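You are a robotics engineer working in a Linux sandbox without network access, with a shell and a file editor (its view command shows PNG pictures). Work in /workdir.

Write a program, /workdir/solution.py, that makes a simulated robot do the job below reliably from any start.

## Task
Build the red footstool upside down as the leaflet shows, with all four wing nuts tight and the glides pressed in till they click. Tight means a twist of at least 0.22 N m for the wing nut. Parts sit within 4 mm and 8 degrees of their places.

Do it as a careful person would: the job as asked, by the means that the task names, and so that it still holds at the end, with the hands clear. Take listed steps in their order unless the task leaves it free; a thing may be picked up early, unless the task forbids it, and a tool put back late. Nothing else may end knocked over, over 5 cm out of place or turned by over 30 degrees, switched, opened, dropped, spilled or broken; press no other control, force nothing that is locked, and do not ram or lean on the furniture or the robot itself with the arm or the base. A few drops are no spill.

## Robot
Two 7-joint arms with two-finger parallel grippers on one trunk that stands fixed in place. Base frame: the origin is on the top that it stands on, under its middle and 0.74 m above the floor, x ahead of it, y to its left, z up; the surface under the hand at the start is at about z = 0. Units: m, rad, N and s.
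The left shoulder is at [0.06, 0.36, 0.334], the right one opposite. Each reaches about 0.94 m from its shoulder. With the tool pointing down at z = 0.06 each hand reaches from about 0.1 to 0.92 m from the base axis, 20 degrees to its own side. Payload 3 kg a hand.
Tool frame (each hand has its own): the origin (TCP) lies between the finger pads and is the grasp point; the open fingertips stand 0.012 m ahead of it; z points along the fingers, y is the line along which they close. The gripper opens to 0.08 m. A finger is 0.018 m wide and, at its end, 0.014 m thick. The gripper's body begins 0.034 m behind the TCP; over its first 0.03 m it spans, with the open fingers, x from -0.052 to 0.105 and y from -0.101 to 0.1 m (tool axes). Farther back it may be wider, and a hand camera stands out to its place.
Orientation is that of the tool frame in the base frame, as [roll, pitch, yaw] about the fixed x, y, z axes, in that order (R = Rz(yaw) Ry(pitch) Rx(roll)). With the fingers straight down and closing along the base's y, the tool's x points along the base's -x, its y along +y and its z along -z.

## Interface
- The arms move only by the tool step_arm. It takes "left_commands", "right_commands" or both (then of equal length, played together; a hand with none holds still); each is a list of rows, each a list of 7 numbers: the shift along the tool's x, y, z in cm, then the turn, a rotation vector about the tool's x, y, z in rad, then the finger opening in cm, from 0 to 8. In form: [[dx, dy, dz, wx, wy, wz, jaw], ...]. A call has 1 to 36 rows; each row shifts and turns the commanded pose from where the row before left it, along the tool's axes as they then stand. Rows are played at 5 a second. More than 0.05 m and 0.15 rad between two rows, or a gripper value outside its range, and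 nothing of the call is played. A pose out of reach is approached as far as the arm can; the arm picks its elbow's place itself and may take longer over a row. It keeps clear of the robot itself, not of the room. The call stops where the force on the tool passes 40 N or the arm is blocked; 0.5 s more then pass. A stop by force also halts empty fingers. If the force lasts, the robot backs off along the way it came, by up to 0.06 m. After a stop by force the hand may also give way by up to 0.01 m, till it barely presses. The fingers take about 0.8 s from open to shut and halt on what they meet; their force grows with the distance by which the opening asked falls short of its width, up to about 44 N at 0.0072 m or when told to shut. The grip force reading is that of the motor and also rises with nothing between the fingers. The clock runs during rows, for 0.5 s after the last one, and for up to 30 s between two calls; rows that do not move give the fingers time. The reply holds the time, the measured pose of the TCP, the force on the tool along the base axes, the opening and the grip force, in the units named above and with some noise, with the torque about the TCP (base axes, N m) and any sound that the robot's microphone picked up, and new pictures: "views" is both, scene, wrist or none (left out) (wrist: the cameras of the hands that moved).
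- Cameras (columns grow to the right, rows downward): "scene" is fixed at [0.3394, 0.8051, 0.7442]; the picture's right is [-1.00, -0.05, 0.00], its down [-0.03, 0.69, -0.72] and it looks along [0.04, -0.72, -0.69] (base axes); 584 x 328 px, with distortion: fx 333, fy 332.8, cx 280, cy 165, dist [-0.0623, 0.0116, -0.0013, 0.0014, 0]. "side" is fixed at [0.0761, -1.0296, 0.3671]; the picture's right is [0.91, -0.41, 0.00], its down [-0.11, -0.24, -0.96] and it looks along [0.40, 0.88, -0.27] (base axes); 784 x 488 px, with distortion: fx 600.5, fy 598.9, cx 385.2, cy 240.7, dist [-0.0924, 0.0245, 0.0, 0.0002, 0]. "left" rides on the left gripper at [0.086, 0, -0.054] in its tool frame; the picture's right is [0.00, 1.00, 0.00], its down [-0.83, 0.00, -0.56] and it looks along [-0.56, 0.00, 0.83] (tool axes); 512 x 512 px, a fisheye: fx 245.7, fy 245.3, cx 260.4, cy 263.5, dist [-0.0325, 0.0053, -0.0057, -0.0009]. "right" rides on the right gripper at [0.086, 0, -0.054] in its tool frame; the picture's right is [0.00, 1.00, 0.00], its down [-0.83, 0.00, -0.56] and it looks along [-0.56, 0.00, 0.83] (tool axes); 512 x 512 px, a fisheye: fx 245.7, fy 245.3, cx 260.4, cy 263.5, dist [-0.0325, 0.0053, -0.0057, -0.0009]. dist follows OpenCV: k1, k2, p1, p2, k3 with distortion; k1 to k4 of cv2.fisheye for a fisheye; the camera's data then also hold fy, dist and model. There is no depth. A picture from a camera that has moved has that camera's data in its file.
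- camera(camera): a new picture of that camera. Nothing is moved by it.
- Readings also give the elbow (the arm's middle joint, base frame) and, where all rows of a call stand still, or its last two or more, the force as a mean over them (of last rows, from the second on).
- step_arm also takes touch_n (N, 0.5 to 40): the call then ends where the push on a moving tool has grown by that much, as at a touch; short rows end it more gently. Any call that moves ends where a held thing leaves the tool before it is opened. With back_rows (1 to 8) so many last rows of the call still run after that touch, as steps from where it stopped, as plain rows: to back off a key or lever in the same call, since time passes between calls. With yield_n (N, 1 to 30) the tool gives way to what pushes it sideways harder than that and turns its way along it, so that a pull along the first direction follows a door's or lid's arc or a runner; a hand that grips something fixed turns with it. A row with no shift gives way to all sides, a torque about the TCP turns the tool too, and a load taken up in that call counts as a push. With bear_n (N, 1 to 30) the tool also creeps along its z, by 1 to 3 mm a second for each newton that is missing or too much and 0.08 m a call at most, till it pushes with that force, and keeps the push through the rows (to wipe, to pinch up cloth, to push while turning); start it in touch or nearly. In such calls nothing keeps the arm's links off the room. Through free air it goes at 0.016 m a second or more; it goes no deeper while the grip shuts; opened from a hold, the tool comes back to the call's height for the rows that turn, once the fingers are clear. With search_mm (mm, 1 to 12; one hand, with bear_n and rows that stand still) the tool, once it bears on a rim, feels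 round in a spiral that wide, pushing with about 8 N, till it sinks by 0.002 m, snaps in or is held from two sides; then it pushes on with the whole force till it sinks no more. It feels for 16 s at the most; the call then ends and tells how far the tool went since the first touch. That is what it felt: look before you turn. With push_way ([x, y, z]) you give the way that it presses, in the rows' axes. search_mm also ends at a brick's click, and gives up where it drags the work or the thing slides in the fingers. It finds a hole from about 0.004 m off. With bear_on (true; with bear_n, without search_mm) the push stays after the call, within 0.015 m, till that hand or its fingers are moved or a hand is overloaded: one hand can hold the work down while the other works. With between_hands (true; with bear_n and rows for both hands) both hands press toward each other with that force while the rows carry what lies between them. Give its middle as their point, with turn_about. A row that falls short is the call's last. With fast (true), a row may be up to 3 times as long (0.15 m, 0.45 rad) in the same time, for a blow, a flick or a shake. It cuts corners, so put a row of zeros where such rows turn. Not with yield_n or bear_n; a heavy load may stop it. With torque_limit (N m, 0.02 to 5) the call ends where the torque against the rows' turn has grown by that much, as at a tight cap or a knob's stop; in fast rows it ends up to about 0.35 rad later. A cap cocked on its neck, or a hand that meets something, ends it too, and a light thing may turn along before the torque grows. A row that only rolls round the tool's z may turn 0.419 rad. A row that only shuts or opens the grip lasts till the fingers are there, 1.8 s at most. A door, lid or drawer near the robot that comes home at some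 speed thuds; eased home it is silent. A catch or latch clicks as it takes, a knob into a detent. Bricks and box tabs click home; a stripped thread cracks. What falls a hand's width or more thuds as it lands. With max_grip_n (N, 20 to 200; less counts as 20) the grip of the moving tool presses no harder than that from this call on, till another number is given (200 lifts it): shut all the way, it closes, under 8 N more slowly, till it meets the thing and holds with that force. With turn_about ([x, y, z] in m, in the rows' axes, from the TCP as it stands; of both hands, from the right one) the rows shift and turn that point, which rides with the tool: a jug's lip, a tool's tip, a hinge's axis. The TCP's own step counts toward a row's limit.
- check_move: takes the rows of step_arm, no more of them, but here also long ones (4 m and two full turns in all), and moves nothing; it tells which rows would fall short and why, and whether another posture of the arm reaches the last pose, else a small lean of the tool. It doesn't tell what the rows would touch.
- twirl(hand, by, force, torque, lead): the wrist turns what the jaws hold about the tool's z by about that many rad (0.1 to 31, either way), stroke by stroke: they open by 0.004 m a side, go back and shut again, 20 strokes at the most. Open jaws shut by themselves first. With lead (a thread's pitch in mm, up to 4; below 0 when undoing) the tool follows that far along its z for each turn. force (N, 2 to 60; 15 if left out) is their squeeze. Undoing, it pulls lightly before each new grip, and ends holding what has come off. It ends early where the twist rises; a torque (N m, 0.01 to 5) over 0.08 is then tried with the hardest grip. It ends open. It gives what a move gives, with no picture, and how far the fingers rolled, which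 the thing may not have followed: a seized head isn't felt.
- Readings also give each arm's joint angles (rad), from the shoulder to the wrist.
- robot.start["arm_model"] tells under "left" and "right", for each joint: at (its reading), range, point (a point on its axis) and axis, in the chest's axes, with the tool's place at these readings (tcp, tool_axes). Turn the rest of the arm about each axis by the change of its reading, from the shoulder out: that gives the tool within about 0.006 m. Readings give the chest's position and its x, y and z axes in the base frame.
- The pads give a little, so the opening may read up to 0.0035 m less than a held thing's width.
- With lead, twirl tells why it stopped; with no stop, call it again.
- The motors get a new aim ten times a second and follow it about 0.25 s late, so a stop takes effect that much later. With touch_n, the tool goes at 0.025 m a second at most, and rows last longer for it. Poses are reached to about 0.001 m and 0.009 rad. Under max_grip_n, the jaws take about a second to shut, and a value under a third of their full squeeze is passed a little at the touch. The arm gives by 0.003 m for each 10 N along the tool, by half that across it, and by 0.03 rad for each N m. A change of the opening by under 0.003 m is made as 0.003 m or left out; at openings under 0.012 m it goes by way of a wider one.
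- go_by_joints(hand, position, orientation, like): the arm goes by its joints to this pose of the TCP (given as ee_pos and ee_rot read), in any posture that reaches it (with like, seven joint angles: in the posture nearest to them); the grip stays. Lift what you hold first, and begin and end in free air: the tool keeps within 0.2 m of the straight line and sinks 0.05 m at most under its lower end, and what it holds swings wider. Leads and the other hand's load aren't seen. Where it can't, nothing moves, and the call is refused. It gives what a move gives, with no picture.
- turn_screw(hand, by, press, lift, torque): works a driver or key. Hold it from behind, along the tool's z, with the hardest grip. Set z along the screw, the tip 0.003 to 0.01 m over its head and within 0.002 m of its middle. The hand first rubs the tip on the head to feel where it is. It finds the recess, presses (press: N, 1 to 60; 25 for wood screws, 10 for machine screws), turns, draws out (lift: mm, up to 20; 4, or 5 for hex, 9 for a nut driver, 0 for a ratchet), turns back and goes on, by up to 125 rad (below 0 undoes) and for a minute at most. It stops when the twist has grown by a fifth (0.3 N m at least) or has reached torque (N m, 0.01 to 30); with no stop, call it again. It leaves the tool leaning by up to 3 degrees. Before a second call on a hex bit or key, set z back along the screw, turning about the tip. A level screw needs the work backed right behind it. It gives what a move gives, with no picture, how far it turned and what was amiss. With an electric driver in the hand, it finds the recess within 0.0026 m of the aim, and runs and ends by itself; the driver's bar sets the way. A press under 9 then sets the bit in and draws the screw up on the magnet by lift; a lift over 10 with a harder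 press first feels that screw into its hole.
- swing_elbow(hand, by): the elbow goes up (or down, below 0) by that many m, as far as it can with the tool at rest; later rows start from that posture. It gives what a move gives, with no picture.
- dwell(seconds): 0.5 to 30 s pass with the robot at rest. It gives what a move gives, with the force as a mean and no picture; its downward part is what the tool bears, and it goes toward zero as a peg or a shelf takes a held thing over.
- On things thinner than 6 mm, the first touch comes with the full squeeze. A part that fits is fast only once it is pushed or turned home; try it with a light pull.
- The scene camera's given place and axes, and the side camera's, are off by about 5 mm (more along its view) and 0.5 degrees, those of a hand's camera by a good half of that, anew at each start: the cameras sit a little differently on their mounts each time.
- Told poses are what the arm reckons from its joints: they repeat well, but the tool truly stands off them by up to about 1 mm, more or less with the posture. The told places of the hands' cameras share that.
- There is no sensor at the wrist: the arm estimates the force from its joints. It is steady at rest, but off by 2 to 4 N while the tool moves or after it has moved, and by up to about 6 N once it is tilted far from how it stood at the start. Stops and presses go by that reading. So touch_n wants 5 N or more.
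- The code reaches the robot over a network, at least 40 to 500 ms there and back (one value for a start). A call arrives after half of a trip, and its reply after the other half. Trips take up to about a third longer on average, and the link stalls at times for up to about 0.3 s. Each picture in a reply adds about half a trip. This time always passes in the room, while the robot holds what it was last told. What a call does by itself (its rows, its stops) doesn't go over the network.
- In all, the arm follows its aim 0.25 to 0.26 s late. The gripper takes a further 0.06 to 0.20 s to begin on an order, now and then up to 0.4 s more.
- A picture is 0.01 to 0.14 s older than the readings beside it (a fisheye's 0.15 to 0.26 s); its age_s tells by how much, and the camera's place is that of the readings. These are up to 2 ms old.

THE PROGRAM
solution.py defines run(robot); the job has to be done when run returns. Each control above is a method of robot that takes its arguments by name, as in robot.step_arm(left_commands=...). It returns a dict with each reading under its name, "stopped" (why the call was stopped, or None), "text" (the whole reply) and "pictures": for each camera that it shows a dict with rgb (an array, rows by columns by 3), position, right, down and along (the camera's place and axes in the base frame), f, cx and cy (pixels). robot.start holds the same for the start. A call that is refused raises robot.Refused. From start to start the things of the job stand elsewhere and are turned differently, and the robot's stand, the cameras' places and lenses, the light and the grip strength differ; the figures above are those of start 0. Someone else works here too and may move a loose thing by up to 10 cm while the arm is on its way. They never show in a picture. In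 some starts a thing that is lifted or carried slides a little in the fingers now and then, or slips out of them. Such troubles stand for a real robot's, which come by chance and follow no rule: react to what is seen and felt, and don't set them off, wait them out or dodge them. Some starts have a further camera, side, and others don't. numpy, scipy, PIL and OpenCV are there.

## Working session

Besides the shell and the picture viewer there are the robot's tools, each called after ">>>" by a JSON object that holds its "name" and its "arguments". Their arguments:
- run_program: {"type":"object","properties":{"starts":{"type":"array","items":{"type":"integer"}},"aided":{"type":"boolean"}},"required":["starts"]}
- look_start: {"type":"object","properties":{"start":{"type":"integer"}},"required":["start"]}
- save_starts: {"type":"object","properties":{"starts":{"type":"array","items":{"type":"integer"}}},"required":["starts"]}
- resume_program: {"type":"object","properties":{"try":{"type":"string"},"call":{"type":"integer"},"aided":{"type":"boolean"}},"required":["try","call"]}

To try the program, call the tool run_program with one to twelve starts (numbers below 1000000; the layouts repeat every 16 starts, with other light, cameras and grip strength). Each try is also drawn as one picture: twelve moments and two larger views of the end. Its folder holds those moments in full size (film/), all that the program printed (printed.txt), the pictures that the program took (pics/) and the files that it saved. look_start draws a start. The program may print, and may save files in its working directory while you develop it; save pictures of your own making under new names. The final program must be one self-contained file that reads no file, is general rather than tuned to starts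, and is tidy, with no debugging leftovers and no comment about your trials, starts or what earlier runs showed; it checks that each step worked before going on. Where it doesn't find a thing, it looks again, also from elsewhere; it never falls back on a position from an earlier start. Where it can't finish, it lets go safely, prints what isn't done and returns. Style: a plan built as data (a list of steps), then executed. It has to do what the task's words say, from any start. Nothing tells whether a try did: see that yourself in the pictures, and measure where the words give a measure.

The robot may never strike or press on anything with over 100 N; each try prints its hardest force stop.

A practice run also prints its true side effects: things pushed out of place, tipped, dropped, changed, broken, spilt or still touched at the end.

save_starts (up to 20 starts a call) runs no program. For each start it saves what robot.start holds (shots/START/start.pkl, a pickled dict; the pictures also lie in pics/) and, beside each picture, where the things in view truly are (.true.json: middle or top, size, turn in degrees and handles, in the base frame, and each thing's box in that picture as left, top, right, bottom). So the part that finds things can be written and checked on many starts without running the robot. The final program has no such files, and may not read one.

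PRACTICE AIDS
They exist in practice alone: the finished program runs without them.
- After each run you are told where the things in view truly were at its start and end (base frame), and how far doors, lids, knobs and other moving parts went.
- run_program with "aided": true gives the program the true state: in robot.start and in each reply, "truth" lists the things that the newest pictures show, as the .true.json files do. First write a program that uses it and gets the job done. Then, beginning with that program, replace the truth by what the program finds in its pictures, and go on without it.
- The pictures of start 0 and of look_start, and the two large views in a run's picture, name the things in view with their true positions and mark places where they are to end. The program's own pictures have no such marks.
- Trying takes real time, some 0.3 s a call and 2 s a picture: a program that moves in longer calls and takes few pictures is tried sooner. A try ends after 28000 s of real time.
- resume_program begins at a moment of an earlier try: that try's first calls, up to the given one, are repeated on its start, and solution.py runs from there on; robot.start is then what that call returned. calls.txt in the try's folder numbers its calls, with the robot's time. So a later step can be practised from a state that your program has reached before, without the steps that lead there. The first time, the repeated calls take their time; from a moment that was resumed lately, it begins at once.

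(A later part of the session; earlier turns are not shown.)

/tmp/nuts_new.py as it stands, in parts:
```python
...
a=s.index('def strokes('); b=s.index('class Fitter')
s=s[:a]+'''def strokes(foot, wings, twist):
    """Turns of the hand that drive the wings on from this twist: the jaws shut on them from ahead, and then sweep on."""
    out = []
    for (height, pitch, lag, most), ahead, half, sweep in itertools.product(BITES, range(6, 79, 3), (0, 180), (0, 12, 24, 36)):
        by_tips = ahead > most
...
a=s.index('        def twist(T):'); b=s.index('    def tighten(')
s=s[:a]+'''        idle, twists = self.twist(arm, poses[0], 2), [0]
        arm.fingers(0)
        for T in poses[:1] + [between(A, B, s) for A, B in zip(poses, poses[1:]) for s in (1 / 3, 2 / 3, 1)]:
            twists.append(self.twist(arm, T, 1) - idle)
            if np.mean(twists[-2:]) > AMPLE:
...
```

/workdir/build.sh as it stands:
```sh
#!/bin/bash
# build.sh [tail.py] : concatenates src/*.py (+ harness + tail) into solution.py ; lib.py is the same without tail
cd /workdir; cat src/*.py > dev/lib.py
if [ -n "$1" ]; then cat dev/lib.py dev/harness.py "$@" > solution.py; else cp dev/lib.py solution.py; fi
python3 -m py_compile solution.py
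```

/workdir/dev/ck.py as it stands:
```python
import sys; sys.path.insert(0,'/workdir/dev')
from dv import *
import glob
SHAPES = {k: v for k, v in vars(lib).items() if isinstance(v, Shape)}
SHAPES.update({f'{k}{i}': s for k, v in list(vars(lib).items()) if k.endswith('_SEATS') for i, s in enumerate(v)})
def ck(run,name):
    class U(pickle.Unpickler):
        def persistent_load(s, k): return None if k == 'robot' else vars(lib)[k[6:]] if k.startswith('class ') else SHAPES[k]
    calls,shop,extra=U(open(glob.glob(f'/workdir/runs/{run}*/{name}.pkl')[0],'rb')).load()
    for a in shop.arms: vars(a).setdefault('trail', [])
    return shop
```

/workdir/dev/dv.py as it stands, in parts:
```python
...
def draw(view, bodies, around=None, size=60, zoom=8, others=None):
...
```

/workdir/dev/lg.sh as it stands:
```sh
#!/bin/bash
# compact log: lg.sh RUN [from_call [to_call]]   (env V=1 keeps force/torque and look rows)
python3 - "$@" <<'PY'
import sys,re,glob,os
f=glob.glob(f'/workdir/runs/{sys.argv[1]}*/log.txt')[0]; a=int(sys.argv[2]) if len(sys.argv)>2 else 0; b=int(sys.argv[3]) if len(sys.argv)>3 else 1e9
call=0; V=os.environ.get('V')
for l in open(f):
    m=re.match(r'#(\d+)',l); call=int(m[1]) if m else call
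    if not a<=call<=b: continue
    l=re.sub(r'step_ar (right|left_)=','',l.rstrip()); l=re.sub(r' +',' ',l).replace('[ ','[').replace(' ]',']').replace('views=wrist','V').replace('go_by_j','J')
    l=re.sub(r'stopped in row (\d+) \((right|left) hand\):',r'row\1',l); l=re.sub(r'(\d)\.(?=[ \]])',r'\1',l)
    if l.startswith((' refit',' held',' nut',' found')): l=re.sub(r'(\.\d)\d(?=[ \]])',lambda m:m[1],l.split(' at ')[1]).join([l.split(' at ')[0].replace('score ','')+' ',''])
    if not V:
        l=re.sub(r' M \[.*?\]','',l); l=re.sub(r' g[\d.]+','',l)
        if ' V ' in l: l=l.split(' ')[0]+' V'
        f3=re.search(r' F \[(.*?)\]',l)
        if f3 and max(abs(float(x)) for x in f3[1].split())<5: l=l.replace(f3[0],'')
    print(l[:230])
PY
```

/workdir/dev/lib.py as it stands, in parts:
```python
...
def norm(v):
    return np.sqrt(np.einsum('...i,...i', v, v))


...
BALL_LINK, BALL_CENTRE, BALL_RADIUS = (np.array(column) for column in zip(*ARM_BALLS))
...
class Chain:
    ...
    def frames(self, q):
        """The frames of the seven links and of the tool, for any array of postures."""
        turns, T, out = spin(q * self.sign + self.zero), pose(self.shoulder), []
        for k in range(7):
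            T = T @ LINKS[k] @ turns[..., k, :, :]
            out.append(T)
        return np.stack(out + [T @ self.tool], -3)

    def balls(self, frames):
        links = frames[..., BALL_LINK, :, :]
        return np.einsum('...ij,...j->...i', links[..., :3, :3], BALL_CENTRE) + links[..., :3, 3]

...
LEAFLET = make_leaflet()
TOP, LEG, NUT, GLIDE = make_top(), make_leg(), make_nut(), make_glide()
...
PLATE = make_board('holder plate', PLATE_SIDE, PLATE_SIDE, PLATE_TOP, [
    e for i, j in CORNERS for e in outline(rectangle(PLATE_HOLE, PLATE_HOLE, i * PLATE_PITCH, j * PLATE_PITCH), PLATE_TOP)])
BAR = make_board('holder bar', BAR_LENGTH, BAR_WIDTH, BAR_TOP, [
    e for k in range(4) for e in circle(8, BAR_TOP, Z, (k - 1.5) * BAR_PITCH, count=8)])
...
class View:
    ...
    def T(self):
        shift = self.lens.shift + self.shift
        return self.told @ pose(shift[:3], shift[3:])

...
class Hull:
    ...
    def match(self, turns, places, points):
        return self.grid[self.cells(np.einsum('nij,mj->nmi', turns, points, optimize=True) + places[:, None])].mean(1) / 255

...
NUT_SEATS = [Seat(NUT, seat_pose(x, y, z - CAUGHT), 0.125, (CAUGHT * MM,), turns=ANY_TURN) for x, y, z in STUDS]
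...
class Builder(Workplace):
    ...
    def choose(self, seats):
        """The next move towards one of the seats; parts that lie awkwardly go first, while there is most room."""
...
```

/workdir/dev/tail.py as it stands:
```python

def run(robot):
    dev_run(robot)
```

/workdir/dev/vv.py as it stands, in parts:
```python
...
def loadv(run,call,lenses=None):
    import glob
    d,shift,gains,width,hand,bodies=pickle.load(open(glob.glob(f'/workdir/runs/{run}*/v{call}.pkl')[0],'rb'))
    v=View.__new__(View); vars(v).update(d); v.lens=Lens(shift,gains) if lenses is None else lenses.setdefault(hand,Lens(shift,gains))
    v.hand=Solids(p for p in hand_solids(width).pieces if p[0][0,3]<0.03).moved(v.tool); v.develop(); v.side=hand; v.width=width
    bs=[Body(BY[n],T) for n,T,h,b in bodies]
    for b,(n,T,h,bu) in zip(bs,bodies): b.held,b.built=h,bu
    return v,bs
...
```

```bash
cd /workdir && V=1 dev/lg.sh 034_start39 272 340 | grep -v "top True" | cut -c1-170 | head -120
```

```text
#272 t581.4 l 2 V p [224.4 -255.3 42.3] F [0.6 -0.1 -2.3] M [0.12 0.2 0] w40.3 g0.1
 refit short cleat 0.36 [235.2 -242.5 0.1] yaw -107.4 tilt 0.0 moved [-15.7 6.0 0.1] [0 0.0 -0.1]
#273 t582.8 l 3 p [224.5 -255.4 78] F [-1.4 2.4 -1.8] M [-0.07 -0.11 -0.04] w40.3 g0.1
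-- choose short cleat: l1.1 x0 z13 p-0 w24 from [235 -243 0] to [357 80 116] (0.1s)
#274 t586.5 l J p [252.7 -207.4 108] F [0.9 0.2 -2.4] M [0.05 0.1 0.06] w40.3 g0.0
#275 t588.5 l J p [235.6 -242.8 78.3] F [0.1 0 -0.9] M [0.14 0.03 0.03] w40.3 g0.1
#276 t589.5 l 2 V p [235.5 -242.8 78.4] F [0 0 -1] M [0.14 0.02 0.02] w40.3 g0.1
 refit short cleat 0.41 [235.0 -240.8 0.1] yaw -107.4 tilt 0.0 moved [-1.5 -0.7 0.0] [-0 0 0]
#277 t591.9 l 8 touch=10 p [234.9 -241.1 43] F [0.9 3.1 -3.2] M [-0.4 0.04 0.12] w40.3 g0.0
#278 t593.0 l 2 V p [234.9 -241 43.1] F [0.9 2.9 -3.1] M [-0.39 0.03 0.12] w40.3 g0.1
 refit short cleat 0.42 [234.8 -241.1 0.1] yaw -107.4 tilt 0.0 moved [0.2 -0.0 0.0] [0 0 -0.0]
#279 t595.0 l 6 touch=10 p [235 -241 12.5] F [-0.7 1.6 -1.7] M [-0.15 -0.08 0.12] w40.3 g0.1
#280 t596.3 l 1 p [235 -241 12.4] F [-0.6 1.8 -1.6] M [-0.16 -0.04 0.14] w23.4 g33.2
#281 t597.9 l 5 p [235.2 -240.2 78.1] F [-1 1.8 -3.1] M [-0.17 -0.04 -0.07] w23.4 g33.0
#282 t599.0 l 2 V p [235 -240.3 77.8] F [-1 1.7 -3] M [-0.17 -0.05 -0.08] w23.4 g33.4
 held short cleat 0.15 [234.4 -239.9 64.6] yaw -108.0 tilt 0.6 moved [-0.2 0.7 0.1] [0.1 0.5 0.3]
#283 t603.7 l J p [335.6 13 285.3] F [-0.4 1.4 -2.3] M [-0.13 -0.05 -0.07] w23.4 g33.0
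#284 t605.6 l J p [357.5 79.9 259] F [-1.3 1.4 -3.1] M [-0.07 -0.13 -0.08] w23.4 g32.7
#285 t606.6 l 2 V p [357.4 79.7 259] F [-1.2 1.4 -3.1] M [-0.08 -0.13 -0.08] w23.4 g33.1
 held short cleat 0.10 [355.2 80.1 245.9] yaw 179.7 tilt 0.4 moved [2.1 0.4 0.0] [0.0 -0.6 0.1]
#286 t607.9 l 1 p [357.4 79.7 259] F [-1.2 1.2 -3.2] M [-0.06 -0.12 -0.09] w23.4 g32.7
#287 t612.6 l 20 touch=10 p [357.1 79.7 159.4] F [1.7 0.8 -3.2] M [-0.1 0.23 0.09] w23.4 g32.5
#288 t613.6 l 2 V p [357.1 79.7 159.1] F [1.6 0.5 -3.4] M [-0.08 0.22 0.09] w23.4 g33.4
 held short cleat 0.23 [355.6 80.0 140.6] yaw -178.9 tilt 1.2 moved [1.5 0.3 5.4] [0.0 -1.4 -1.2]
 SLID [1.54 0.31 5.41] [0.06 -1.4 -1.27]
#289 t614.9 l 1 touch=10 p [358.8 80.2 160.7] F [0.3 0.7 -3.3] M [-0.09 0.06 -0.03] w23.4 g33.0
#290 t622.1 l 33 touch=14 p [359.2 79.2 151.9] F [-0.2 -0.2 4.3] M [-0.07 -0.19 0.08] w23.4 g33.3
#291 t623.2 l 2 V p [359.3 79.3 151.9] F [0 0.1 4.2] M [-0.07 -0.19 0.09] w23.4 g33.0
 held short cleat 0.22 [357.0 79.7 133.1] yaw 179.4 tilt 2.1 moved [0.7 0.0 0.3] [0 -1.6 0.5]
 wiggle 22.0 False ends [-82.71 1.74 20.25 83.17 -0.07 14.2]
#292 t624.4 l 2 p [359.2 80.5 161.5] F [-0.9 0 -3.2] M [0.14 -0.26 0.07] w23.4 g33.0
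#293 t625.5 l 2 V p [359.3 80.5 161.4] F [-0.7 0.1 -3.3] M [0.13 -0.25 0.07] w23.4 g32.9
 held short cleat 0.20 [357.5 81.0 142.6] yaw 179.7 tilt 2.4 moved [-0.5 0.0 -0.0] [0.0 -0.7 -0.1]
#294 t626.8 l 1 touch=10 p [359.5 79.2 161.2] F [-1.2 1.6 -2.4] M [-0.05 -0.25 -0.01] w23.4 g33.4
#295 t634.0 l 33 touch=14 p [359.6 79.5 152.6] F [-3.8 -0.6 4.5] M [-0.08 -0.33 -0.05] w23.4 g33.3
#296 t635.1 l 2 V p [359.7 79.6 152.6] F [-3.2 -0.4 4.3] M [-0.08 -0.32 -0.04] w23.4 g33.4
 held short cleat 0.17 [358.1 79.8 133.7] yaw -179.9 tilt 1.7 moved [-0.8 -0.1 0.1] [-0.0 -1.3 -0.0]
 wiggle 22.0 False ends [-83.7 0.57 20.2 82.23 0.75 15.39]
#297 t636.3 l 2 p [359.5 79.7 161.7] F [0 1.4 -1.9] M [0.01 0.11 -0.04] w23.4 g32.9
#298 t637.4 l 2 V p [359.5 79.7 161.6] F [0 1.5 -2] M [0 0.11 -0.03] w23.4 g33.5
 held short cleat 0.16 [358.5 79.8 142.7] yaw -179.7 tilt 2.2 moved [-0.6 -0.1 -0.0] [-0.0 -0.8 -0.1]
#299 t638.8 l 1 touch=10 p [359.5 80.7 161.1] F [-0.2 2.5 -2.7] M [-0.26 0.06 0.03] w23.4 g32.9
#300 t646.1 l 33 touch=14 p [359.8 79.2 152.9] F [-2 -0.1 2.3] M [-0.01 -0.09 0.17] w23.4 g33.0
#301 t647.2 l 2 V p [360.1 79.4 152.9] F [-1.2 0 2.1] M [0 -0.08 0.18] w23.4 g33.2
 held short cleat 0.15 [358.8 79.6 133.7] yaw 179.8 tilt 1.3 moved [-0.2 0.0 0.4] [0.0 -0.8 0.0]
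 wiggle 22.0 False ends [-84.46 1.11 19.57 81.5 0.42 15.93]
#302 t648.4 l 2 p [359.2 80.2 161.6] F [0 1.8 -3.6] M [-0.1 0.21 0.22] w23.4 g33.5
#303 t649.4 l 2 V p [359.3 80.2 161.6] F [-0.1 1.8 -3.3] M [-0.11 0.2 0.22] w23.4 g33.0
 held short cleat 0.16 [359.0 80.6 141.9] yaw 180.0 tilt 1.7 moved [-1.1 0.1 0.2] [0.0 -0.8 -0.0]
#304 t650.7 l 1 touch=10 p [356.3 80.5 161.3] F [0.6 1.2 -2.1] M [-0.13 0.23 0.19] w23.4 g33.2
#305 t658.0 l 33 touch=14 p [356.4 80 153.7] F [0.9 -0.9 2.5] M [0.21 -0.22 -0.01] w23.4 g33.1
#306 t659.1 l 2 V p [356.3 80 153.7] F [0.6 -0.7 2.6] M [0.2 -0.22 -0.01] w23.4 g32.7
 held short cleat 0.21 [358.3 80.2 132.0] yaw -179.3 tilt 7.5 moved [-2.1 -0.1 1.8] [0 -6.8 -0.6]
 SLID [-2.16 -0.16 1.81] [0 -6.85 -0.69]
 wiggle 22.0 False ends [-83.3 -0.51 26.96 81.28 1.3 5.34]
#307 t660.3 l 2 p [355.2 80.2 161.9] F [0.2 0.1 -4.2] M [0.23 0.08 -0.02] w23.4 g33.0
#308 t661.1 l 1 p [357.4 80.1 162.8] F [0.6 -0.6 -3.6] M [0.26 0.14 0.12] w23.4 g33.0
#309 t662.2 l 2 V p [357.3 80.1 162.7] F [0.6 -0.7 -3.6] M [0.27 0.15 0.12] w23.4 g33.4
 held short cleat 0.19 [359.3 80.1 141.3] yaw -179.4 tilt 7.0 moved [-0.1 -0.1 -0.3] [-0.0 -0.0 0.0]
#310 t664.7 l 7 p [357.6 80.2 260] F [2.1 2.1 -2.5] M [-0.17 0.17 -0.03] w23.4 g33.2
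#311 t665.6 l 1 p [356.3 79.9 258.8] F [2.7 3.7 -2.9] M [-0.3 0.22 0.03] w23.4 g32.3
-- choose short cleat: l0.3 x-1 z21 p15 w24 held to [357 81 116] (0.1s)
#312 t668.4 l J p [358.1 80.4 267.4] F [-0.4 2 -2.1] M [-0.14 0.01 0.09] w23.4 g33.3
#313 t669.5 l 2 V p [358.1 80.4 267.4] F [-0.5 2 -2.3] M [-0.14 0 0.1] w23.4 g32.7
 held short cleat 0.08 [357.6 80.4 245.9] yaw 180.0 tilt 0.3 moved [-0.0 -0.0 -0.0] [0.0 0.0 -0.1]
#314 t670.8 l 1 p [358.1 80.4 267.4] F [-0.4 2.1 -2.2] M [-0.15 0.01 0.09] w23.4 g33.0
#315 t675.5 l 20 touch=10 p [359 80.3 167.6] F [-1.3 1 -1.9] M [-0.14 -0.04 -0.05] w23.4 g33.0
#316 t676.5 l 2 V p [359 80.3 167.7] F [-1.1 1 -1.7] M [-0.14 -0.01 -0.05] w23.4 g32.9
 held short cleat 0.10 [356.4 80.4 146.8] yaw 179.9 tilt 0.2 moved [2.1 -0 -0.0] [0.0 0.4 -0.1]
#317 t677.8 l 1 touch=10 p [359.2 80.1 163.3] F [0.4 -0.6 -2.6] M [0 0.09 -0.08] w23.4 g32.9
#318 t678.7 l 1 touch=10 p [357.7 80.8 163.6] F [0.5 -0.8 -1.7] M [0.03 0.06 -0.05] w23.4 g32.6
#319 t686.0 l 33 touch=14 p [358.2 80.4 157.5] F [-0.9 1 7] M [-0.16 -0.14 0.12] w23.4 g33.0
#320 t687.0 l 2 V p [358.6 80.6 157.3] F [0.4 1.4 6.6] M [-0.14 -0.13 0.14] w23.4 g33.4
 held short cleat 0.12 [361.2 80.6 135.5] yaw -179.6 tilt 0.1 moved [-3.1 -0.0 -0.4] [0 0.1 -0.0]
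 wiggle 22.0 False ends [-83.64 -0.43 20.27 82.36 0.23 19.56]
#321 t688.2 l 2 p [357.9 81.3 160.6] F [-0.3 2 -2] M [-0.07 0.05 0.07] w23.4 g33.2
#322 t689.1 l 1 p [358 80.2 164] F [-0.7 1.3 -0.5] M [-0.11 -0.07 0.05] w23.4 g32.8
#323 t690.2 l 2 V p [358 80.2 163.9] F [-0.6 1.3 -0.6] M [-0.1 -0.06 0.05] w23.4 g33.3
 held short cleat 0.07 [356.2 80.3 142.5] yaw 179.4 tilt 0.5 moved [1.2 0.0 0.2] [-0 -0.2 0.4]
#324 t691.4 l 1 touch=10 p [358 80.2 163.9] F [-0.6 1.3 -0.4] M [-0.1 -0.07 0.05] w23.4 g33.1
#325 t698.7 l 33 touch=14 p [358.5 79.2 156.9] F [-0.8 0.6 5.5] M [-0.03 -0.18 0.13] w23.4 g32.8
#326 t699.8 l 2 V p [358.8 79.3 156.9] F [0.2 0.7 5.2] M [-0.02 -0.16 0.14] w23.4 g32.6
 held short cleat 0.10 [361.1 79.2 135.1] yaw -180.0 tilt 0.9 moved [-2.6 0.0 -0.3] [0.0 -0.0 -0.3]
 wiggle 22.0 False ends [-84.1 1.77 20.67 81.89 0.85 18.35]
#327 t701.0 l 2 p [357.3 81 161] F [-0.2 0.7 -1.5] M [0.05 0.13 0.2] w23.4 g33.2
#328 t701.8 l 1 p [358.2 81 164.2] F [-1.6 0.6 -2.9] M [0.1 -0.03 0.26] w23.4 g33.1
#329 t702.9 l 2 V p [358.1 80.8 164.2] F [-1.4 0.4 -3] M [0.1 -0.02 0.26] w23.4 g33.0
 held short cleat 0.11 [355.5 80.9 143.4] yaw 179.7 tilt 1.2 moved [1.8 0.0 -0.1] [-0.0 0.7 0.5]
#330 t704.1 l 1 touch=10 p [359.2 81 163.2] F [-0.5 -0.1 -2.8] M [0.08 0.03 0.22] w23.4 g33.2
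#331 t705.1 l 1 touch=10 p [359.3 80.1 163.4] F [-0.5 0.7 -3.5] M [0.09 0.02 0.12] w23.4 g32.9
#332 t712.4 l 33 touch=14 p [360.5 79.9 156.6] F [-2.5 0.4 5.7] M [0.15 -0.2 0.08] w23.4 g33.1
#333 t713.5 l 2 V p [360.9 79.8 156.6] F [-1.5 0.1 5.3] M [0.15 -0.2 0.07] w23.4 g33.0
 held short cleat 0.10 [361.6 79.8 134.9] yaw 179.7 tilt 1.4 moved [-1.0 0.0 0] [0 -0.5 0.1]
 wiggle 22.0 False ends [-86.31 1.21 20.38 79.67 0.57 18]
#334 t714.6 l 2 p [358.6 81.2 161.6] F [0.1 0.8 -2.9] M [0.12 0.15 -0.07] w23.4 g32.9
#335 t715.5 l 1 p [358.4 80.5 164.1] F [-0.5 0.8 -2.8] M [0.17 0.14 -0.13] w23.4 g33.0
#336 t716.5 l 2 V p [358.4 80.6 164] F [-1.2 0.1 -2.6] M [0.26 0.02 -0.16] w23.4 g32.6
 held short cleat 0.10 [356.1 80.7 142.9] yaw 179.8 tilt 0.7 moved [1.5 0.0 0.0] [-0.0 0.3 0.5]
#337 t717.9 l 1 touch=10 p [356.3 80.8 163] F [0.3 0.9 -2.8] M [0.18 0.19 -0.14] w23.4 g33.1
#338 t725.1 l 33 touch=14 p [356.6 79.2 156.3] F [-0.8 -0.6 4.7] M [-0.11 -0.13 -0.09] w23.4 g32.8
#339 t726.2 l 2 V p [356.8 79.4 155.9] F [0.2 -0.3 4.3] M [-0.1 -0.13 -0.09] w23.4 g32.9
 held short cleat 0.07 [354.8 79.5 134.4] yaw 180.0 tilt 0.7 moved [1.4 -0.0 0.3] [-0 -0.4 0.0]
 wiggle 22.0 True ends [-81.94 1.18 18.87 84.06 1.06 18.18]
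#340 t728.3 l 15 touch=8 p [356.1 80.2 150.7] F [-0.6 2.6 0.4] M [-0.14 0.05 0] w23.7 g32.7 row7 TOUCH
```

```bash
cd /workdir && V=1 dev/lg.sh 034_start39 264 271 | cut -c1-170; ./build.sh dev/tail.py; cd dev; python3 vv.py 034_start39 0.8 1 270 276 282 288
```

```text
#264 t567.0 l 1 p [62 357 1064.1] F [0.8 1.9 -2.7] M [-0.45 0.04 -0.29] w40.3 g0.1
#265 t569.8 r J p [307.6 54.9 778.3] F [-0.2 0.9 0.9] M [0 0.37 -0.02] w32.2 g0.0
#266 t571.8 r J p [61.7 -357.2 1063.4] F [-0.3 3.9 -0.5] M [0.16 0.57 -0.26] w32.2 g0.0
#267 t573.8 l J p [282.5 -114.9 846.3] F [-1.5 2.4 -3.5] M [-0.36 -0.19 0.05] w40.3 g0.0
#268 t575.6 l J p [286.7 -310.5 321.7] F [-0.7 2.6 -2.6] M [-0.36 -0.02 0.06] w40.3 g0.1
#269 t576.9 l J p [224.5 -255.3 78.3] F [-0.8 2.8 -1.4] M [-0.27 0.06 0.19] w40.3 g0.2
#270 t577.9 l 2 V p [224.5 -255.4 78.4] F [-0.9 2.7 -1.3] M [-0.26 0.05 0.19] w40.3 g0.1
 refit short cleat 0.96 [224.8 -255.7 0] yaw -107.2 tilt 0.0 moved [0.7 0.3 0.0] [0 0 -0.2]
#271 t580.3 l 8 touch=10 p [224.4 -255.3 42.4] F [0.3 -0.3 -2.2] M [0.14 0.17 -0.02] w40.3 g0.2
```

View /workdir/pics/tmp.png

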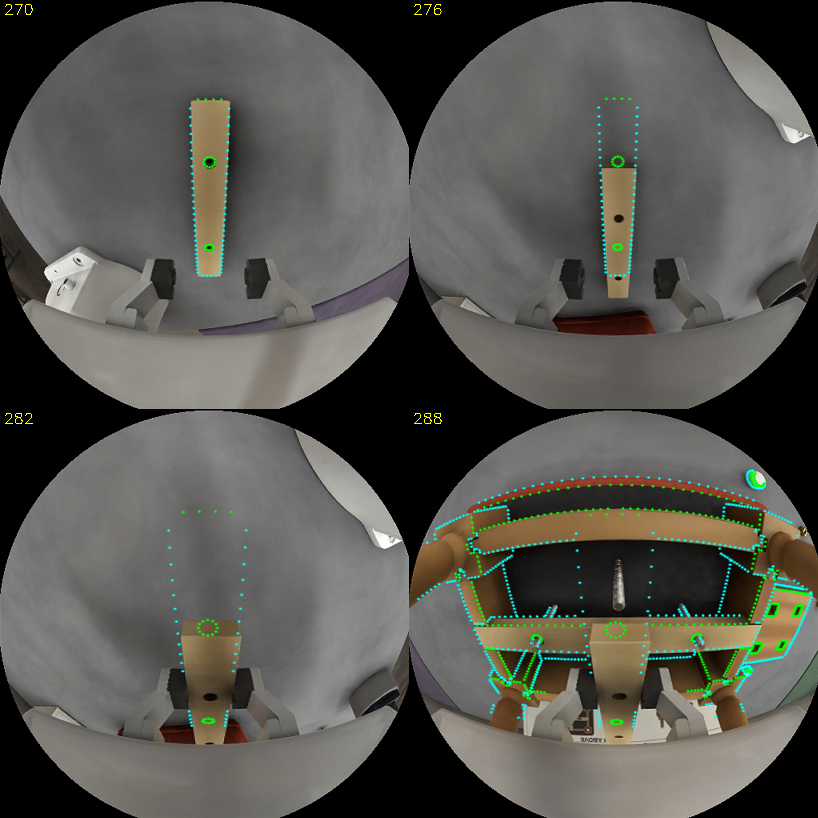

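```bash
cd /workdir && python3 - <<'EOF'
import glob,re,collections,numpy as np
S=collections.defaultdict(list)
for f in glob.glob('runs/034_*/log.txt')+glob.glob('runs/032_*/log.txt'):
    state=None
    for l in open(f):
        if l.startswith('-- choose'): state='see'
        if l.startswith('-- review'): state='review'
        m=re.match(r'  (refit|held) (.*?) score (\S+)',l)
        if m:
            if m[1]=='held': state='seat'; S['held',m[2]].append(float(m[3]))
            else: S[state,m[2]].append(float(m[3]))
        m=re.match(r'  top (True|False) at .* moved \[(.*)\] (\S+)',l)
        if m and np.abs(np.array(m[2].split(),float)).max()>2.5: print(f[5:16],call,l.strip())
        m=re.match(r'#(\d+)',l); call=m[1] if m else locals().get('call')
for k in sorted(S,key=str): print(k,len(S[k]),np.round(np.sort(S[k])[:7],2),np.percentile(S[k],[25,50]).round(2))
EOF
```

```text
034_start41 489 top True at [ 376.76 -166.43    0.18] moved [-2.46 -6.6   0.22] -0.5
034_start41 538 top True at [ 370.79 -169.13    0.48] moved [-6.3  -2.01  0.43] -2.1
034_start41 584 top True at [ 365.9  -169.07   -0.24] moved [-4.78  0.51 -0.2 ] -0.9
034_start41 835 top True at [ 361.94 -162.99   -0.43] moved [-3.91  4.91 -0.42] 1.1
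034_start36 687 top True at [ 358.46 -199.29   -0.36] moved [-0.41  3.22 -0.39] -0.2
034_start36 876 top True at [ 360.07 -199.25   -0.4 ] moved [ 2.82  0.28 -0.54] 0.5
034_start34 592 top True at [253.88 -82.02   0.39] moved [ 3.96 -1.05  0.43] -0.5
034_start37 323 top True at [355.21 -19.92   0.21] moved [-3.63  0.12  0.01] 0.0
034_start37 730 top True at [358.54 -13.39  -0.43] moved [ 0.    5.36 -0.38] -1.4
034_start37 793 top True at [353.67 -22.41   0.16] moved [-4.88 -8.94  0.24] -2.3
034_start37 930 top True at [353.4  -28.22  -0.42] moved [ 0.26 -4.07 -0.37] 0.5
034_start32 547 top True at [372.13 -65.88  -0.04] moved [ 0.73 -9.82 -0.01] -1.4
034_start32 654 top True at [373.02 -66.52   0.22] moved [-1.24 -2.84  0.26] -0.3
032_start30 421 top True at [374.25   3.12   0.03] moved [ 3.33 -1.12  0.02] 1.1
032_start30 653 top True at [374.85   1.01   0.02] moved [2.55 1.01 0.1 ] -0.7
032_start16 575 top True at [368.06 -56.78   0.28] moved [-4.26  0.03  0.2 ] 1.1
032_start18 472 top True at [247.66 -74.79   0.39] moved [-2.89  3.86  0.39] -1.7
032_start18 581 top True at [239.62 -72.53   0.32] moved [-7.72  0.93  0.35] -0.1
032_start18 647 top True at [248.52 -74.08   0.33] moved [8.87 0.09 0.35] -0.2
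032_start18 690 top True at [246.82 -78.85   0.54] moved [-1.8  -5.04  0.54] -1.6
032_start18 919 top True at [253.72 -78.33   0.38] moved [ 8.02 -0.5  -0.09] -1.5
032_start23 916 top True at [350.96  77.47  -0.13] moved [-4.78 -1.15 -0.3 ] -1.0
('held', 'glide') 114 [0.17 0.18 0.2  0.2  0.21 0.21 0.22] [0.38 0.52]
('held', 'leg') 154 [0.49 0.51 0.54 0.55 0.55 0.58 0.58] [0.69 0.76]
('held', 'long cleat') 58 [0.13 0.45 0.64 0.65 0.65 0.66 0.68] [0.72 0.78]
('held', 'long rail') 112 [0.44 0.44 0.51 0.52 0.53 0.53 0.6 ] [0.71 0.8 ]
('held', 'notched rail') 113 [0. 0. 0. 0. 0. 0. 0.] [0. 0.]
('held', 'short cleat') 75 [0.07 0.07 0.08 0.1  0.1  0.1  0.1 ] [0.2  0.73]
('held', 'wing nut') 166 [0.35 0.36 0.38 0.41 0.41 0.42 0.44] [0.55 0.62]
('review', 'glide') 62 [0.26 0.57 0.61 0.62 0.67 0.7  0.7 ] [0.72 0.77]
('review', 'holder bar') 41 [0.74 0.75 0.77 0.78 0.79 0.8  0.81] [0.86 0.9 ]
('review', 'holder plate') 23 [0.77 0.88 0.9  0.91 0.93 0.93 0.93] [0.93 0.95]
('review', 'leg') 1 [0.32] [0.32 0.32]
('review', 'long cleat') 1 [0.92] [0.92 0.92]
('review', 'long rail') 2 [0.8  0.92] [0.83 0.86]
('review', 'notched rail') 2 [0.71 0.75] [0.72 0.73]
('review', 'short cleat') 1 [0.3] [0.3 0.3]
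('review', 'wing nut') 93 [0.72 0.75 0.77 0.79 0.8  0.81 0.81] [0.88 0.9 ]
('seat', 'glide') 10 [0.24 0.42 0.48 0.51 0.55 0.71 0.74] [0.49 0.63]
('seat', 'leg') 173 [0.33 0.38 0.4  0.41 0.49 0.5  0.52] [0.64 0.71]
('seat', 'long cleat') 12 [0.55 0.67 0.72 0.78 0.81 0.82 0.86] [0.76 0.84]
('seat', 'long rail') 23 [0.39 0.59 0.66 0.7  0.72 0.72 0.73] [0.72 0.84]
('seat', 'notched rail') 23 [0.46 0.46 0.54 0.54 0.6  0.62 0.64] [0.63 0.68]
('seat', 'short cleat') 18 [0.06 0.61 0.64 0.64 0.65 0.78 0.8 ] [0.68 0.82]
('seat', 'wing nut') 40 [0.5  0.5  0.51 0.52 0.55 0.58 0.59] [0.63 0.68]
('see', 'glide') 66 [0.37 0.38 0.45 0.46 0.5  0.53 0.53] [0.66 0.77]
('see', 'leg') 98 [0.29 0.39 0.48 0.52 0.54 0.54 0.55] [0.68 0.74]
('see', 'long cleat') 24 [0.8  0.87 0.88 0.89 0.9  0.9  0.91] [0.91 0.94]
('see', 'long rail') 46 [0.78 0.8  0.84 0.84 0.86 0.87 0.88] [0.91 0.94]
('see', 'notched rail') 50 [0.43 0.52 0.6  0.6  0.6  0.61 0.62] [0.67 0.72]
('see', 'short cleat') 39 [0.24 0.36 0.41 0.42 0.8  0.81 0.83] [0.88 0.93]
('see', 'wing nut') 84 [0.   0.61 0.68 0.7  0.71 0.71 0.71] [0.77 0.83]
```

```bash
cd /workdir && V=1 dev/lg.sh 034_start32 535 547 | grep -v "top True" | cut -c1-150; V=1 dev/lg.sh 034_start41 526 538 | cut -c1-150;  grep -n "TROUBLE" runs/034_start34/log.txt; grep -m3 "stops so far" runs/034_start34/log.txt | cut -c1-250; grep -B12 -m1 "stops so far" runs/034_start34/log.txt | cut -c1-200; grep -E "held notched" -B1 runs/034_start36/log.txt | grep -oE "^#[0-9]+|score [0-9.]+" | tr '\n' ' '
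```

```text
#535 t1168.1 r 3 p [372.5 -114.2 141.4] F [0.5 11.8 2] M [0.14 0.01 0.29] w8.7 g29.5
 twist 1 [0.29 -0.01] w8.7
#536 t1169.4 r 3 p [372.7 -114.2 141.4] F [-1.6 10.9 3.7] M [0.27 -0.07 0.13] w8.6 g28.7
#537 t1170.7 r 3 p [372.7 -114.3 141.4] F [-0.9 11.1 3.5] M [0.14 -0.03 0.1] w8.6 g28.9
#538 t1172.1 r 3 p [372.7 -114.6 141.5] F [-0.9 10.7 3.6] M [0.18 -0.02 0.09] w8.6 g28.1
 twist 3 [0.11 -0.01] w8.6
#539 t1173.8 r 1 p [372.7 -114.6 141.4] F [-0.7 -1.6 0.8] M [0.18 -0.1 0.04] w42.6 g0.1
#540 t1175.1 r 3 p [372.7 -114.5 141.5] F [-0.7 -1.7 0.9] M [0.18 -0.11 0.04] w42.6 g0.1
#541 t1176.4 r 3 p [372.7 -114.5 141.5] F [-0.7 -1.7 0.9] M [0.18 -0.11 0.04] w42.6 g0.1
#542 t1177.7 r 3 p [372.7 -114.5 141.5] F [-0.6 -1.6 0.9] M [0.18 -0.1 0.04] w42.6 g0.0
 twist 3 [0.04 -0.11] w42.6
#543 t1179.7 r 6 p [372.4 -117.4 194.8] F [-0.8 -2.5 -0.5] M [0.39 0 0.04] w42.6 g0.2
#544 t1180.6 r 1 p [372.6 -115.1 194.3] F [-1.3 -1.4 0.6] M [0.41 -0.08 0] w42.6 g0.2
#545 t1181.7 r 2 V p [372.6 -115.2 194.3] F [-1.3 -1.4 0.5] M [0.41 -0.09 0.01] w42.6 g0.0
#546 t1183.6 r 5 p [372.6 -114.7 264.9] F [-0.9 -1.1 0.2] M [0.2 -0.02 0.05] w42.6 g0.0
#547 t1184.7 r 2 V p [372.7 -114.8 264.5] F [-1.1 -1.1 0.1] M [0.2 -0.03 0.05] w42.6 g0.0
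 nut wing nut 0.53 [371.7 -123.8 116.3] yaw 60.5 tilt 0.1 moved [-0.4 -0.1 -0.1] [0.0 0.0 158.3]
-- stroke from 0.05 to 0.20, wings advanced 23
#526 t1111.5 r 36 touch=10 p [391.3 -245.3 139.4] F [3.8 2.1 -2.6] M [0.01 -0.01 -0.15] w0.0 g21.6
#527 t1116.3 r 12 touch=10 p [394 -208.1 139.7] F [-0.8 3.3 -0.2] M [-0.17 -0.05 -0.03] w0.0 g21.7
#528 t1120.5 r 36 touch=10 p [362.5 -237.3 138.8] F [0.8 0.8 -0.2] M [-0.08 0.1 0.02] w0.0 g21.8 row9 TOUCH
#529 t1121.6 r 2 p [365.7 -245.8 139] F [1.1 1.1 -1.4] M [-0.26 0.08 -0.01] w0.0 g21.5
#530 t1124.1 r 5 touch=10 p [365.5 -204.6 139.2] F [0.2 0.2 -1] M [0.07 0.04 -0.05] w0.0 g21.6
#531 t1128.5 r 36 touch=10 p [380.5 -246.8 139.3] F [3.4 0.8 0] M [-0.22 0.16 -0.1] w0.0 g21.3 row10 TOUCH
#532 t1129.6 r 2 p [392.6 -245.1 139.4] F [-1.4 0.5 0.6] M [-0.09 -0.33 -0.13] w0.0 g21.1
#533 t1131.2 r 6 touch=10 p [380 -246.4 139.5] F [0.6 -1.2 -1.7] M [-0.06 -0.01 0.12] w0.0 g21.0 row2 TOUCH
#534 t1132.2 r 2 p [391.5 -244.8 139.4] F [-0.4 -1 -0.1] M [-0.33 -0.12 0.01] w0.0 g21.6
#535 t1134.1 r 6 p [391.7 -244.9 194.4] F [0.8 0.1 -2.1] M [0.03 -0.2 0.05] w0.0 g21.4
#536 t1135.2 r 2 V p [391.7 -244.9 194.2] F [0.8 0.1 -1.9] M [0.04 -0.21 0.05] w0.0 g21.4
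#537 t1136.9 r 5 p [391.2 -246.2 264.3] F [2.4 0.2 -1.5] M [0.08 0.21 -0.11] w0.0 g21.7
#538 t1138.0 r 2 V p [391.3 -246.2 264] F [2.3 0.1 -1.5] M [0.09 0.2 -0.12] w0.0 g21.9
 top True at [370.79 -169.13 0.48] moved [-6.3 -2.01 0.43] -2.1
 nut wing nut 0.75 [370.7 -227.6 116.7] yaw -116.9 tilt 0.1 moved [-0.0 -0.0 0.3] [-0.0 -0.0 32.6]
321:!! TROUBLE the notched rail slipped out of the fingers < travel follow_path <genexpr> swing check_hold
544:!! TROUBLE the left hand met something < action set_in take feel reach
#347 t792.4 l step_ar left_=8 touch=10 p [431.6  79.7  58.8] F [-0.4 -1.4  1.6] M [ 0.21  0.07 -0.02] w29.0 g0.0 stopped in row 8 (left hand): the arm was blocked (forearm on something outside) the left forearm leant on something, up to 45 N | hardes
#348 t793.8 l step_ar left_=2 p [431.2  79.7  78.6] F [-0.9 -1.   0.8] M [ 0.16 -0.07 -0.11] w29.0 g0.2  the left forearm leant on something, up to 12 N | hardest press of base, trunk or arm so far: 43 N | stops so far: 1
#349 t796.5 l go_by_j  p [431.8 111.5 240.4] F [-2.  -0.5  0.5] M [ 0.01 -0.15 -0.08] w29.0 g0.0  hardest press of base, trunk or arm so far: 43 N | stops so far: 1
#340 t778.4 l step_ar left_=9 p [250.4 -81.3 258.1] F [-1.4  0.2  0.7] M [-0.11 -0.18 -0.07] w32.0 g0.0  
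#341 t779.6 l step_ar left_=2 views=wrist p [250.4 -81.2 257.7] F [-1.4  0.2  0.7] M [-0.11 -0.17 -0.07] w32.0 g0.0  
  top True at [250.12 -81.71  -0.01] moved [-0.05  0.08  0.06] -0.0
  refit short cleat score 0.78 at [249.82 -82.35 116.02] yaw 94.3 tilt 0.0 moved [-0.61  0.33  0.03] [-0.    0.03 -0.  ]
== saved s5_1 at call 341, cpu 58 t780 mem 343
-- choose wing nut: l1.2 x0 z14 p-10 w14 from [428.  82.   0.] to [192. -86. 122.] (1.1s)
#342 t782.9 l step_ar left_=1 p [250.4 -81.3 257.7] F [-1.4  0.2  0.7] M [-0.1  -0.17 -0.06] w29.0 g0.2  
#343 t785.1 l go_by_j  p [394.2  14.  287.8] F [-1.4 -0.3  1.4] M [-0.06 -0.15 -0.07] w29.0 g0.1  
#344 t786.5 l go_by_j  p [469.1 131.  249.2] F [-2.1 -1.1 -0.7] M [ 0.05 -0.16  0.03] w29.0 g0.0  
#345 t788.5 l go_by_j  p [427.6  82.2  79.5] F [-1.6 -0.3  1.1] M [ 0.08 -0.13 -0.07] w29.0 g0.0  
#346 t789.8 l step_ar left_=2 views=wrist p [427.4  82.1  79.6] F [-1.2 -0.6  1.1] M [ 0.1  -0.08 -0.1 ] w29.0 g0.1  
  refit wing nut score 0.85 at [427.95  81.12   0.01] yaw -74.6 tilt 0.0 moved [1.07 0.1  0.  ] [-0.    0.    0.88]
#347 t792.4 l step_ar left_=8 touch=10 p [431.6  79.7  58.8] F [-0.4 -1.4  1.6] M [ 0.21  0.07 -0.02] w29.0 g0.0 stopped in row 8 (left hand): the arm was blocked (forearm on something outside) the le
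#182 score 0.64 #185 score 0.50 #188 score 0.00 #191 score 0.00 #194 score 0.00 #213 score 0.63 #218 score 0.65 #233 score 0.52 #236 score 0.51 #240 score 0.00 #243 score 0.00 #246 score 0.00 
```

```bash
cd /workdir && grep -m1 "stops so far" runs/034_start34/log.txt | cut -c100-500; cd dev && cat > t_x.py <<'EOF'
from ck import *
shop=ck('034_start34','s5_1'); m=shop.choose(NUT_SEATS); arm=m.arm; print(m.start.posture)
room=shop.room(arm); F=arm.chain.frames(m.start.posture); balls=arm.chain.balls(F)
for k,(b,r) in enumerate(zip(balls,BALL_RADIUS)):
    d=[(round((norm(c-b).min()-r)*1000),body.shape.name) for c,body in zip(room.clouds,room.bodies)]
    print(k,BALL_LINK[k],(b*1000).round(),min(d))
print([(b.shape.name,b.T[:3,3]) for b in shop.bodies if b.shape in (LEAFLET,TOP,PLATE,BAR)])
EOF
python3 t_x.py; ls /workdir/runs/034_start34/film/; grep -E "^ *34[3-8]" /workdir/runs/034_start34/calls.txt | cut -c1-300
```

```text
2] w29.0 g0.0 stopped in row 8 (left hand): the arm was blocked (forearm on something outside) the left forearm leant on something, up to 45 N | hardest press of base, trunk or arm so far: 43 N | stops so far: 1
[ 1.003  0.277 -0.27   2.55   0.767  0.242 -1.309]
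0 0 [  1. 322. 334.] (236, 'stand')
1 0 [ 60. 360. 264.] (217, 'glide')
2 1 [119. 398. 334.] (273, 'next table')
3 1 [ 60. 360. 334.] (280, 'glide')
4 1 [ 87. 355. 401.] (293, 'stand')
5 1 [ 79. 330. 459.] (273, 'stand')
6 1 [ 88. 316. 517.] (265, 'head')
7 2 [ 96. 303. 571.] (222, 'head')
8 2 [151. 291. 601.] (224, 'head')
9 2 [203. 275. 620.] (244, 'head')
10 3 [166. 235. 616.] (201, 'head')
11 3 [129. 194. 612.] (163, 'head')
12 3 [191. 173. 592.] (213, 'head')
13 3 [248. 166. 557.] (278, 'head')
14 4 [266. 155. 497.] (253, 'leg')
15 4 [280. 186. 443.] (231, 'leg')
16 4 [295. 213. 390.] (220, 'leg')
17 4 [312. 213. 331.] (186, 'leg')
18 4 [332. 196. 266.] (135, 'leg')
19 4 [331. 147. 274.] (90, 'leg')
20 5 [331. 112. 280.] (62, 'leg')
21 5 [376. 117. 281.] (66, 'leg')
22 5 [417. 123. 318.] (103, 'leg')
23 5 [419. 114. 268.] (75, 'leg')
24 6 [422. 105. 214.] (64, 'leg')
25 6 [438.  42. 214.] (53, 'leg')
[('top', array([ 0.25 , -0.082, -0.   ])), ('leaflet', array([0.594, 0.027, 0.   ])), ('holder plate', array([ 0.427,  0.21 , -0.   ])), ('holder bar', array([ 0.301,  0.17 , -0.   ]))]
00_0s.png
01_46s.png
02_109s.png
03_173s.png
04_270s.png
05_422s.png
06_702s.png
07_865s.png
08_1070s.png
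09_1322s.png
10_1629s.png
11_1947s.png
343 788.5 s go_by_joints
344 789.8 s step_arm
345 792.4 s step_arm
346 793.8 s step_arm
347 796.5 s go_by_joints
348 797.8 s step_arm
```

```bash
cd /workdir && V=1 dev/lg.sh 034_start34 348 366 | cut -c1-130; cd dev; python3 - <<'EOF'
import cv2,numpy as np
from vv import *
v,bs=loadv('034_start34',346); a=draw(v,bs,zoom=1.2)
f=cv2.imread('/workdir/runs/034_start34/film/07_865s.png')[...,::-1]; print(f.shape)
f=cv2.resize(f,None,fx=614/f.shape[0],fy=614/f.shape[0])
cv2.imwrite('/workdir/pics/tmp.png',np.hstack([a[:614],f[:614]])[...,::-1])
print(v.balls[:26].round(3)[[9,13,14,15,16,17,18,19,20]])
EOF
```

```text
#348 t793.8 l 2 p [431.2 79.7 78.6] F [-0.9 -1 0.8] M [0.16 -0.07 -0.11] w29.0 g0.2 the left forearm leant on something, up to 12 
-- review [431.6 79.7 58.8]
#349 t796.5 l J p [431.8 111.5 240.4] F [-2 -0.5 0.5] M [0.01 -0.15 -0.08] w29.0 g0.0 hardest press of base, trunk or arm so far: 
#350 t797.8 l 2 V p [431.8 111.2 240.1] F [-2 -0.5 0.6] M [0.02 -0.14 -0.08] w29.0 g0.0 hardest press of base, trunk or arm so far
#351 t800.1 l J p [500.4 199.9 319.9] F [-1.3 -1.4 0.7] M [0.21 -0.12 -0.17] w29.0 g0.2 hardest press of base, trunk or arm so far
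#352 t801.4 l 2 V p [500.3 199.6 319.6] F [-1.3 -1.4 0.7] M [0.21 -0.11 -0.16] w29.0 g0.0 hardest press of base, trunk or arm so f
#353 t803.8 l J p [463.6 79.2 239.8] F [-2 0.3 1.9] M [-0.1 -0.22 -0.08] w29.0 g0.0 hardest press of base, trunk or arm so far: 43
#354 t805.1 l 2 V p [463.7 79.5 240] F [-2 0.3 1.9] M [-0.08 -0.2 -0.1] w29.0 g0.0 hardest press of base, trunk or arm so far: 43 
 top True at [251.11 -82.2 0.35] moved [0.89 -0.52 0.35] -0.0
 refit wing nut 0.90 [427.2 81.1 0.0] yaw -75.1 tilt 0.0 moved [-0.1 -0.6 0] [-0 0 -0.5]
 refit glide 0.79 [548.0 231.6 0.0] yaw -71.2 tilt 0.0 moved [0.7 -0.5 0.0] [0 0 0]
 refit glide 0.61 [283.1 192.7 1.9] yaw 162.5 tilt 50.0 moved [0 0.6 0.0] [-0.5 -0 0.4]
 refit holder plate 0.91 [427.0 209.4 -0.3] yaw -180.0 tilt 0.0 moved [0.1 0.6 -0.0] [0 0 -0.0]
 refit holder bar 0.92 [300.4 168.9 -0.0] yaw -91.9 tilt 0.0 moved [0.6 -0.2 -0] [-0 0 0.0]
 hints []
-- choose wing nut: l1.3 x0 z14 p10 w14 from [427 81 0] to [309 -78 122] (0.5s)
#355 t809.3 l J p [463.9 114.6 108.8] F [-0.3 -0.2 1.5] M [0.01 0.05 -0.03] w29.0 g0.0 hardest press of base, trunk or arm so far:
#356 t810.6 l J p [427.7 81.3 79.1] F [-0.4 -0.7 1] M [0.11 0 0] w29.0 g0.1 hardest press of base, trunk or arm so far: 43 N | sto
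#357 t811.9 l 2 V p [427.7 81.1 79.2] F [-0.6 -0.8 0.9] M [0.11 -0.03 -0.02] w29.0 g0.0 hardest press of base, trunk or arm so far
 refit wing nut 0.89 [426.7 81.7 0.0] yaw -74.5 tilt 0.0 moved [-0.7 -0.3 0] [0 -0 0.5]
#358 t814.6 l 8 touch=10 p [427.1 82.5 44.6] F [-0.2 -0.4 2.5] M [0.16 -0.05 0.02] w29.0 g0.1 hardest press of base, trunk or arm 
#359 t815.9 l 2 V p [427 82.4 44.7] F [-0.2 -0.4 2.4] M [0.15 -0.05 0.02] w29.0 g0.2 hardest press of base, trunk or arm so far: 4
 refit wing nut 0.85 [426.7 81.9 0.0] yaw -74.8 tilt 0.0 moved [-0.2 -0.0 0] [0 -0 -0.3]
#360 t818.2 l 6 touch=10 p [426.7 83 14.6] F [-1.5 -1 2.1] M [0.21 -0.1 -0.09] w29.0 g0.1 hardest press of base, trunk or arm so f
#361 t819.6 l 1 p [426.6 82.9 14.7] F [-1.4 -1 2.1] M [0.19 -0.09 -0.1] w13.6 g42.4 hardest press of base, trunk or arm so far: 43
#362 t821.5 l 5 p [426.8 82.6 78.7] F [-1 -1.1 -0.3] M [0.16 -0.1 -0.1] w13.6 g41.8 hardest press of base, trunk or arm so far: 43
#363 t822.8 l 2 V p [426.8 82.3 78.6] F [-1 -1.1 -0.2] M [0.16 -0.11 -0.11] w13.6 g42.1 hardest press of base, trunk or arm so far
 held wing nut 0.63 [426.1 81.6 64.0] yaw -74.9 tilt 0.3 moved [0.4 0.8 0.2] [0.1 0.1 0.2]
#364 t825.8 l J p [462.3 95.6 113.4] F [-1.3 -0.7 0.7] M [0.01 -0.1 -0.1] w13.6 g42.0 hardest press of base, trunk or arm so far: 
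#365 t828.6 l J p [494.9 151.2 278.1] F [0.1 0.3 0.2] M [-0.01 0.09 -0.01] w13.6 g42.6 hardest press of base, trunk or arm so far:
#366 t830.4 l J p [382.2 -12.5 284.8] F [-0.5 -0.7 -0.1] M [0.06 -0.1 -0.05] w13.6 g42.7 hardest press of base, trunk or arm so fa
(400, 640, 3)
[[0.207 0.28  0.62  0.057]
 [0.251 0.17  0.557 0.06 ]
 [0.268 0.159 0.497 0.058]
 [0.283 0.19  0.442 0.05 ]
 [0.297 0.216 0.389 0.04 ]
 [0.314 0.215 0.33  0.04 ]
 [0.332 0.198 0.265 0.052]
 [0.33  0.149 0.273 0.052]
 [0.329 0.115 0.279 0.05 ]]
```

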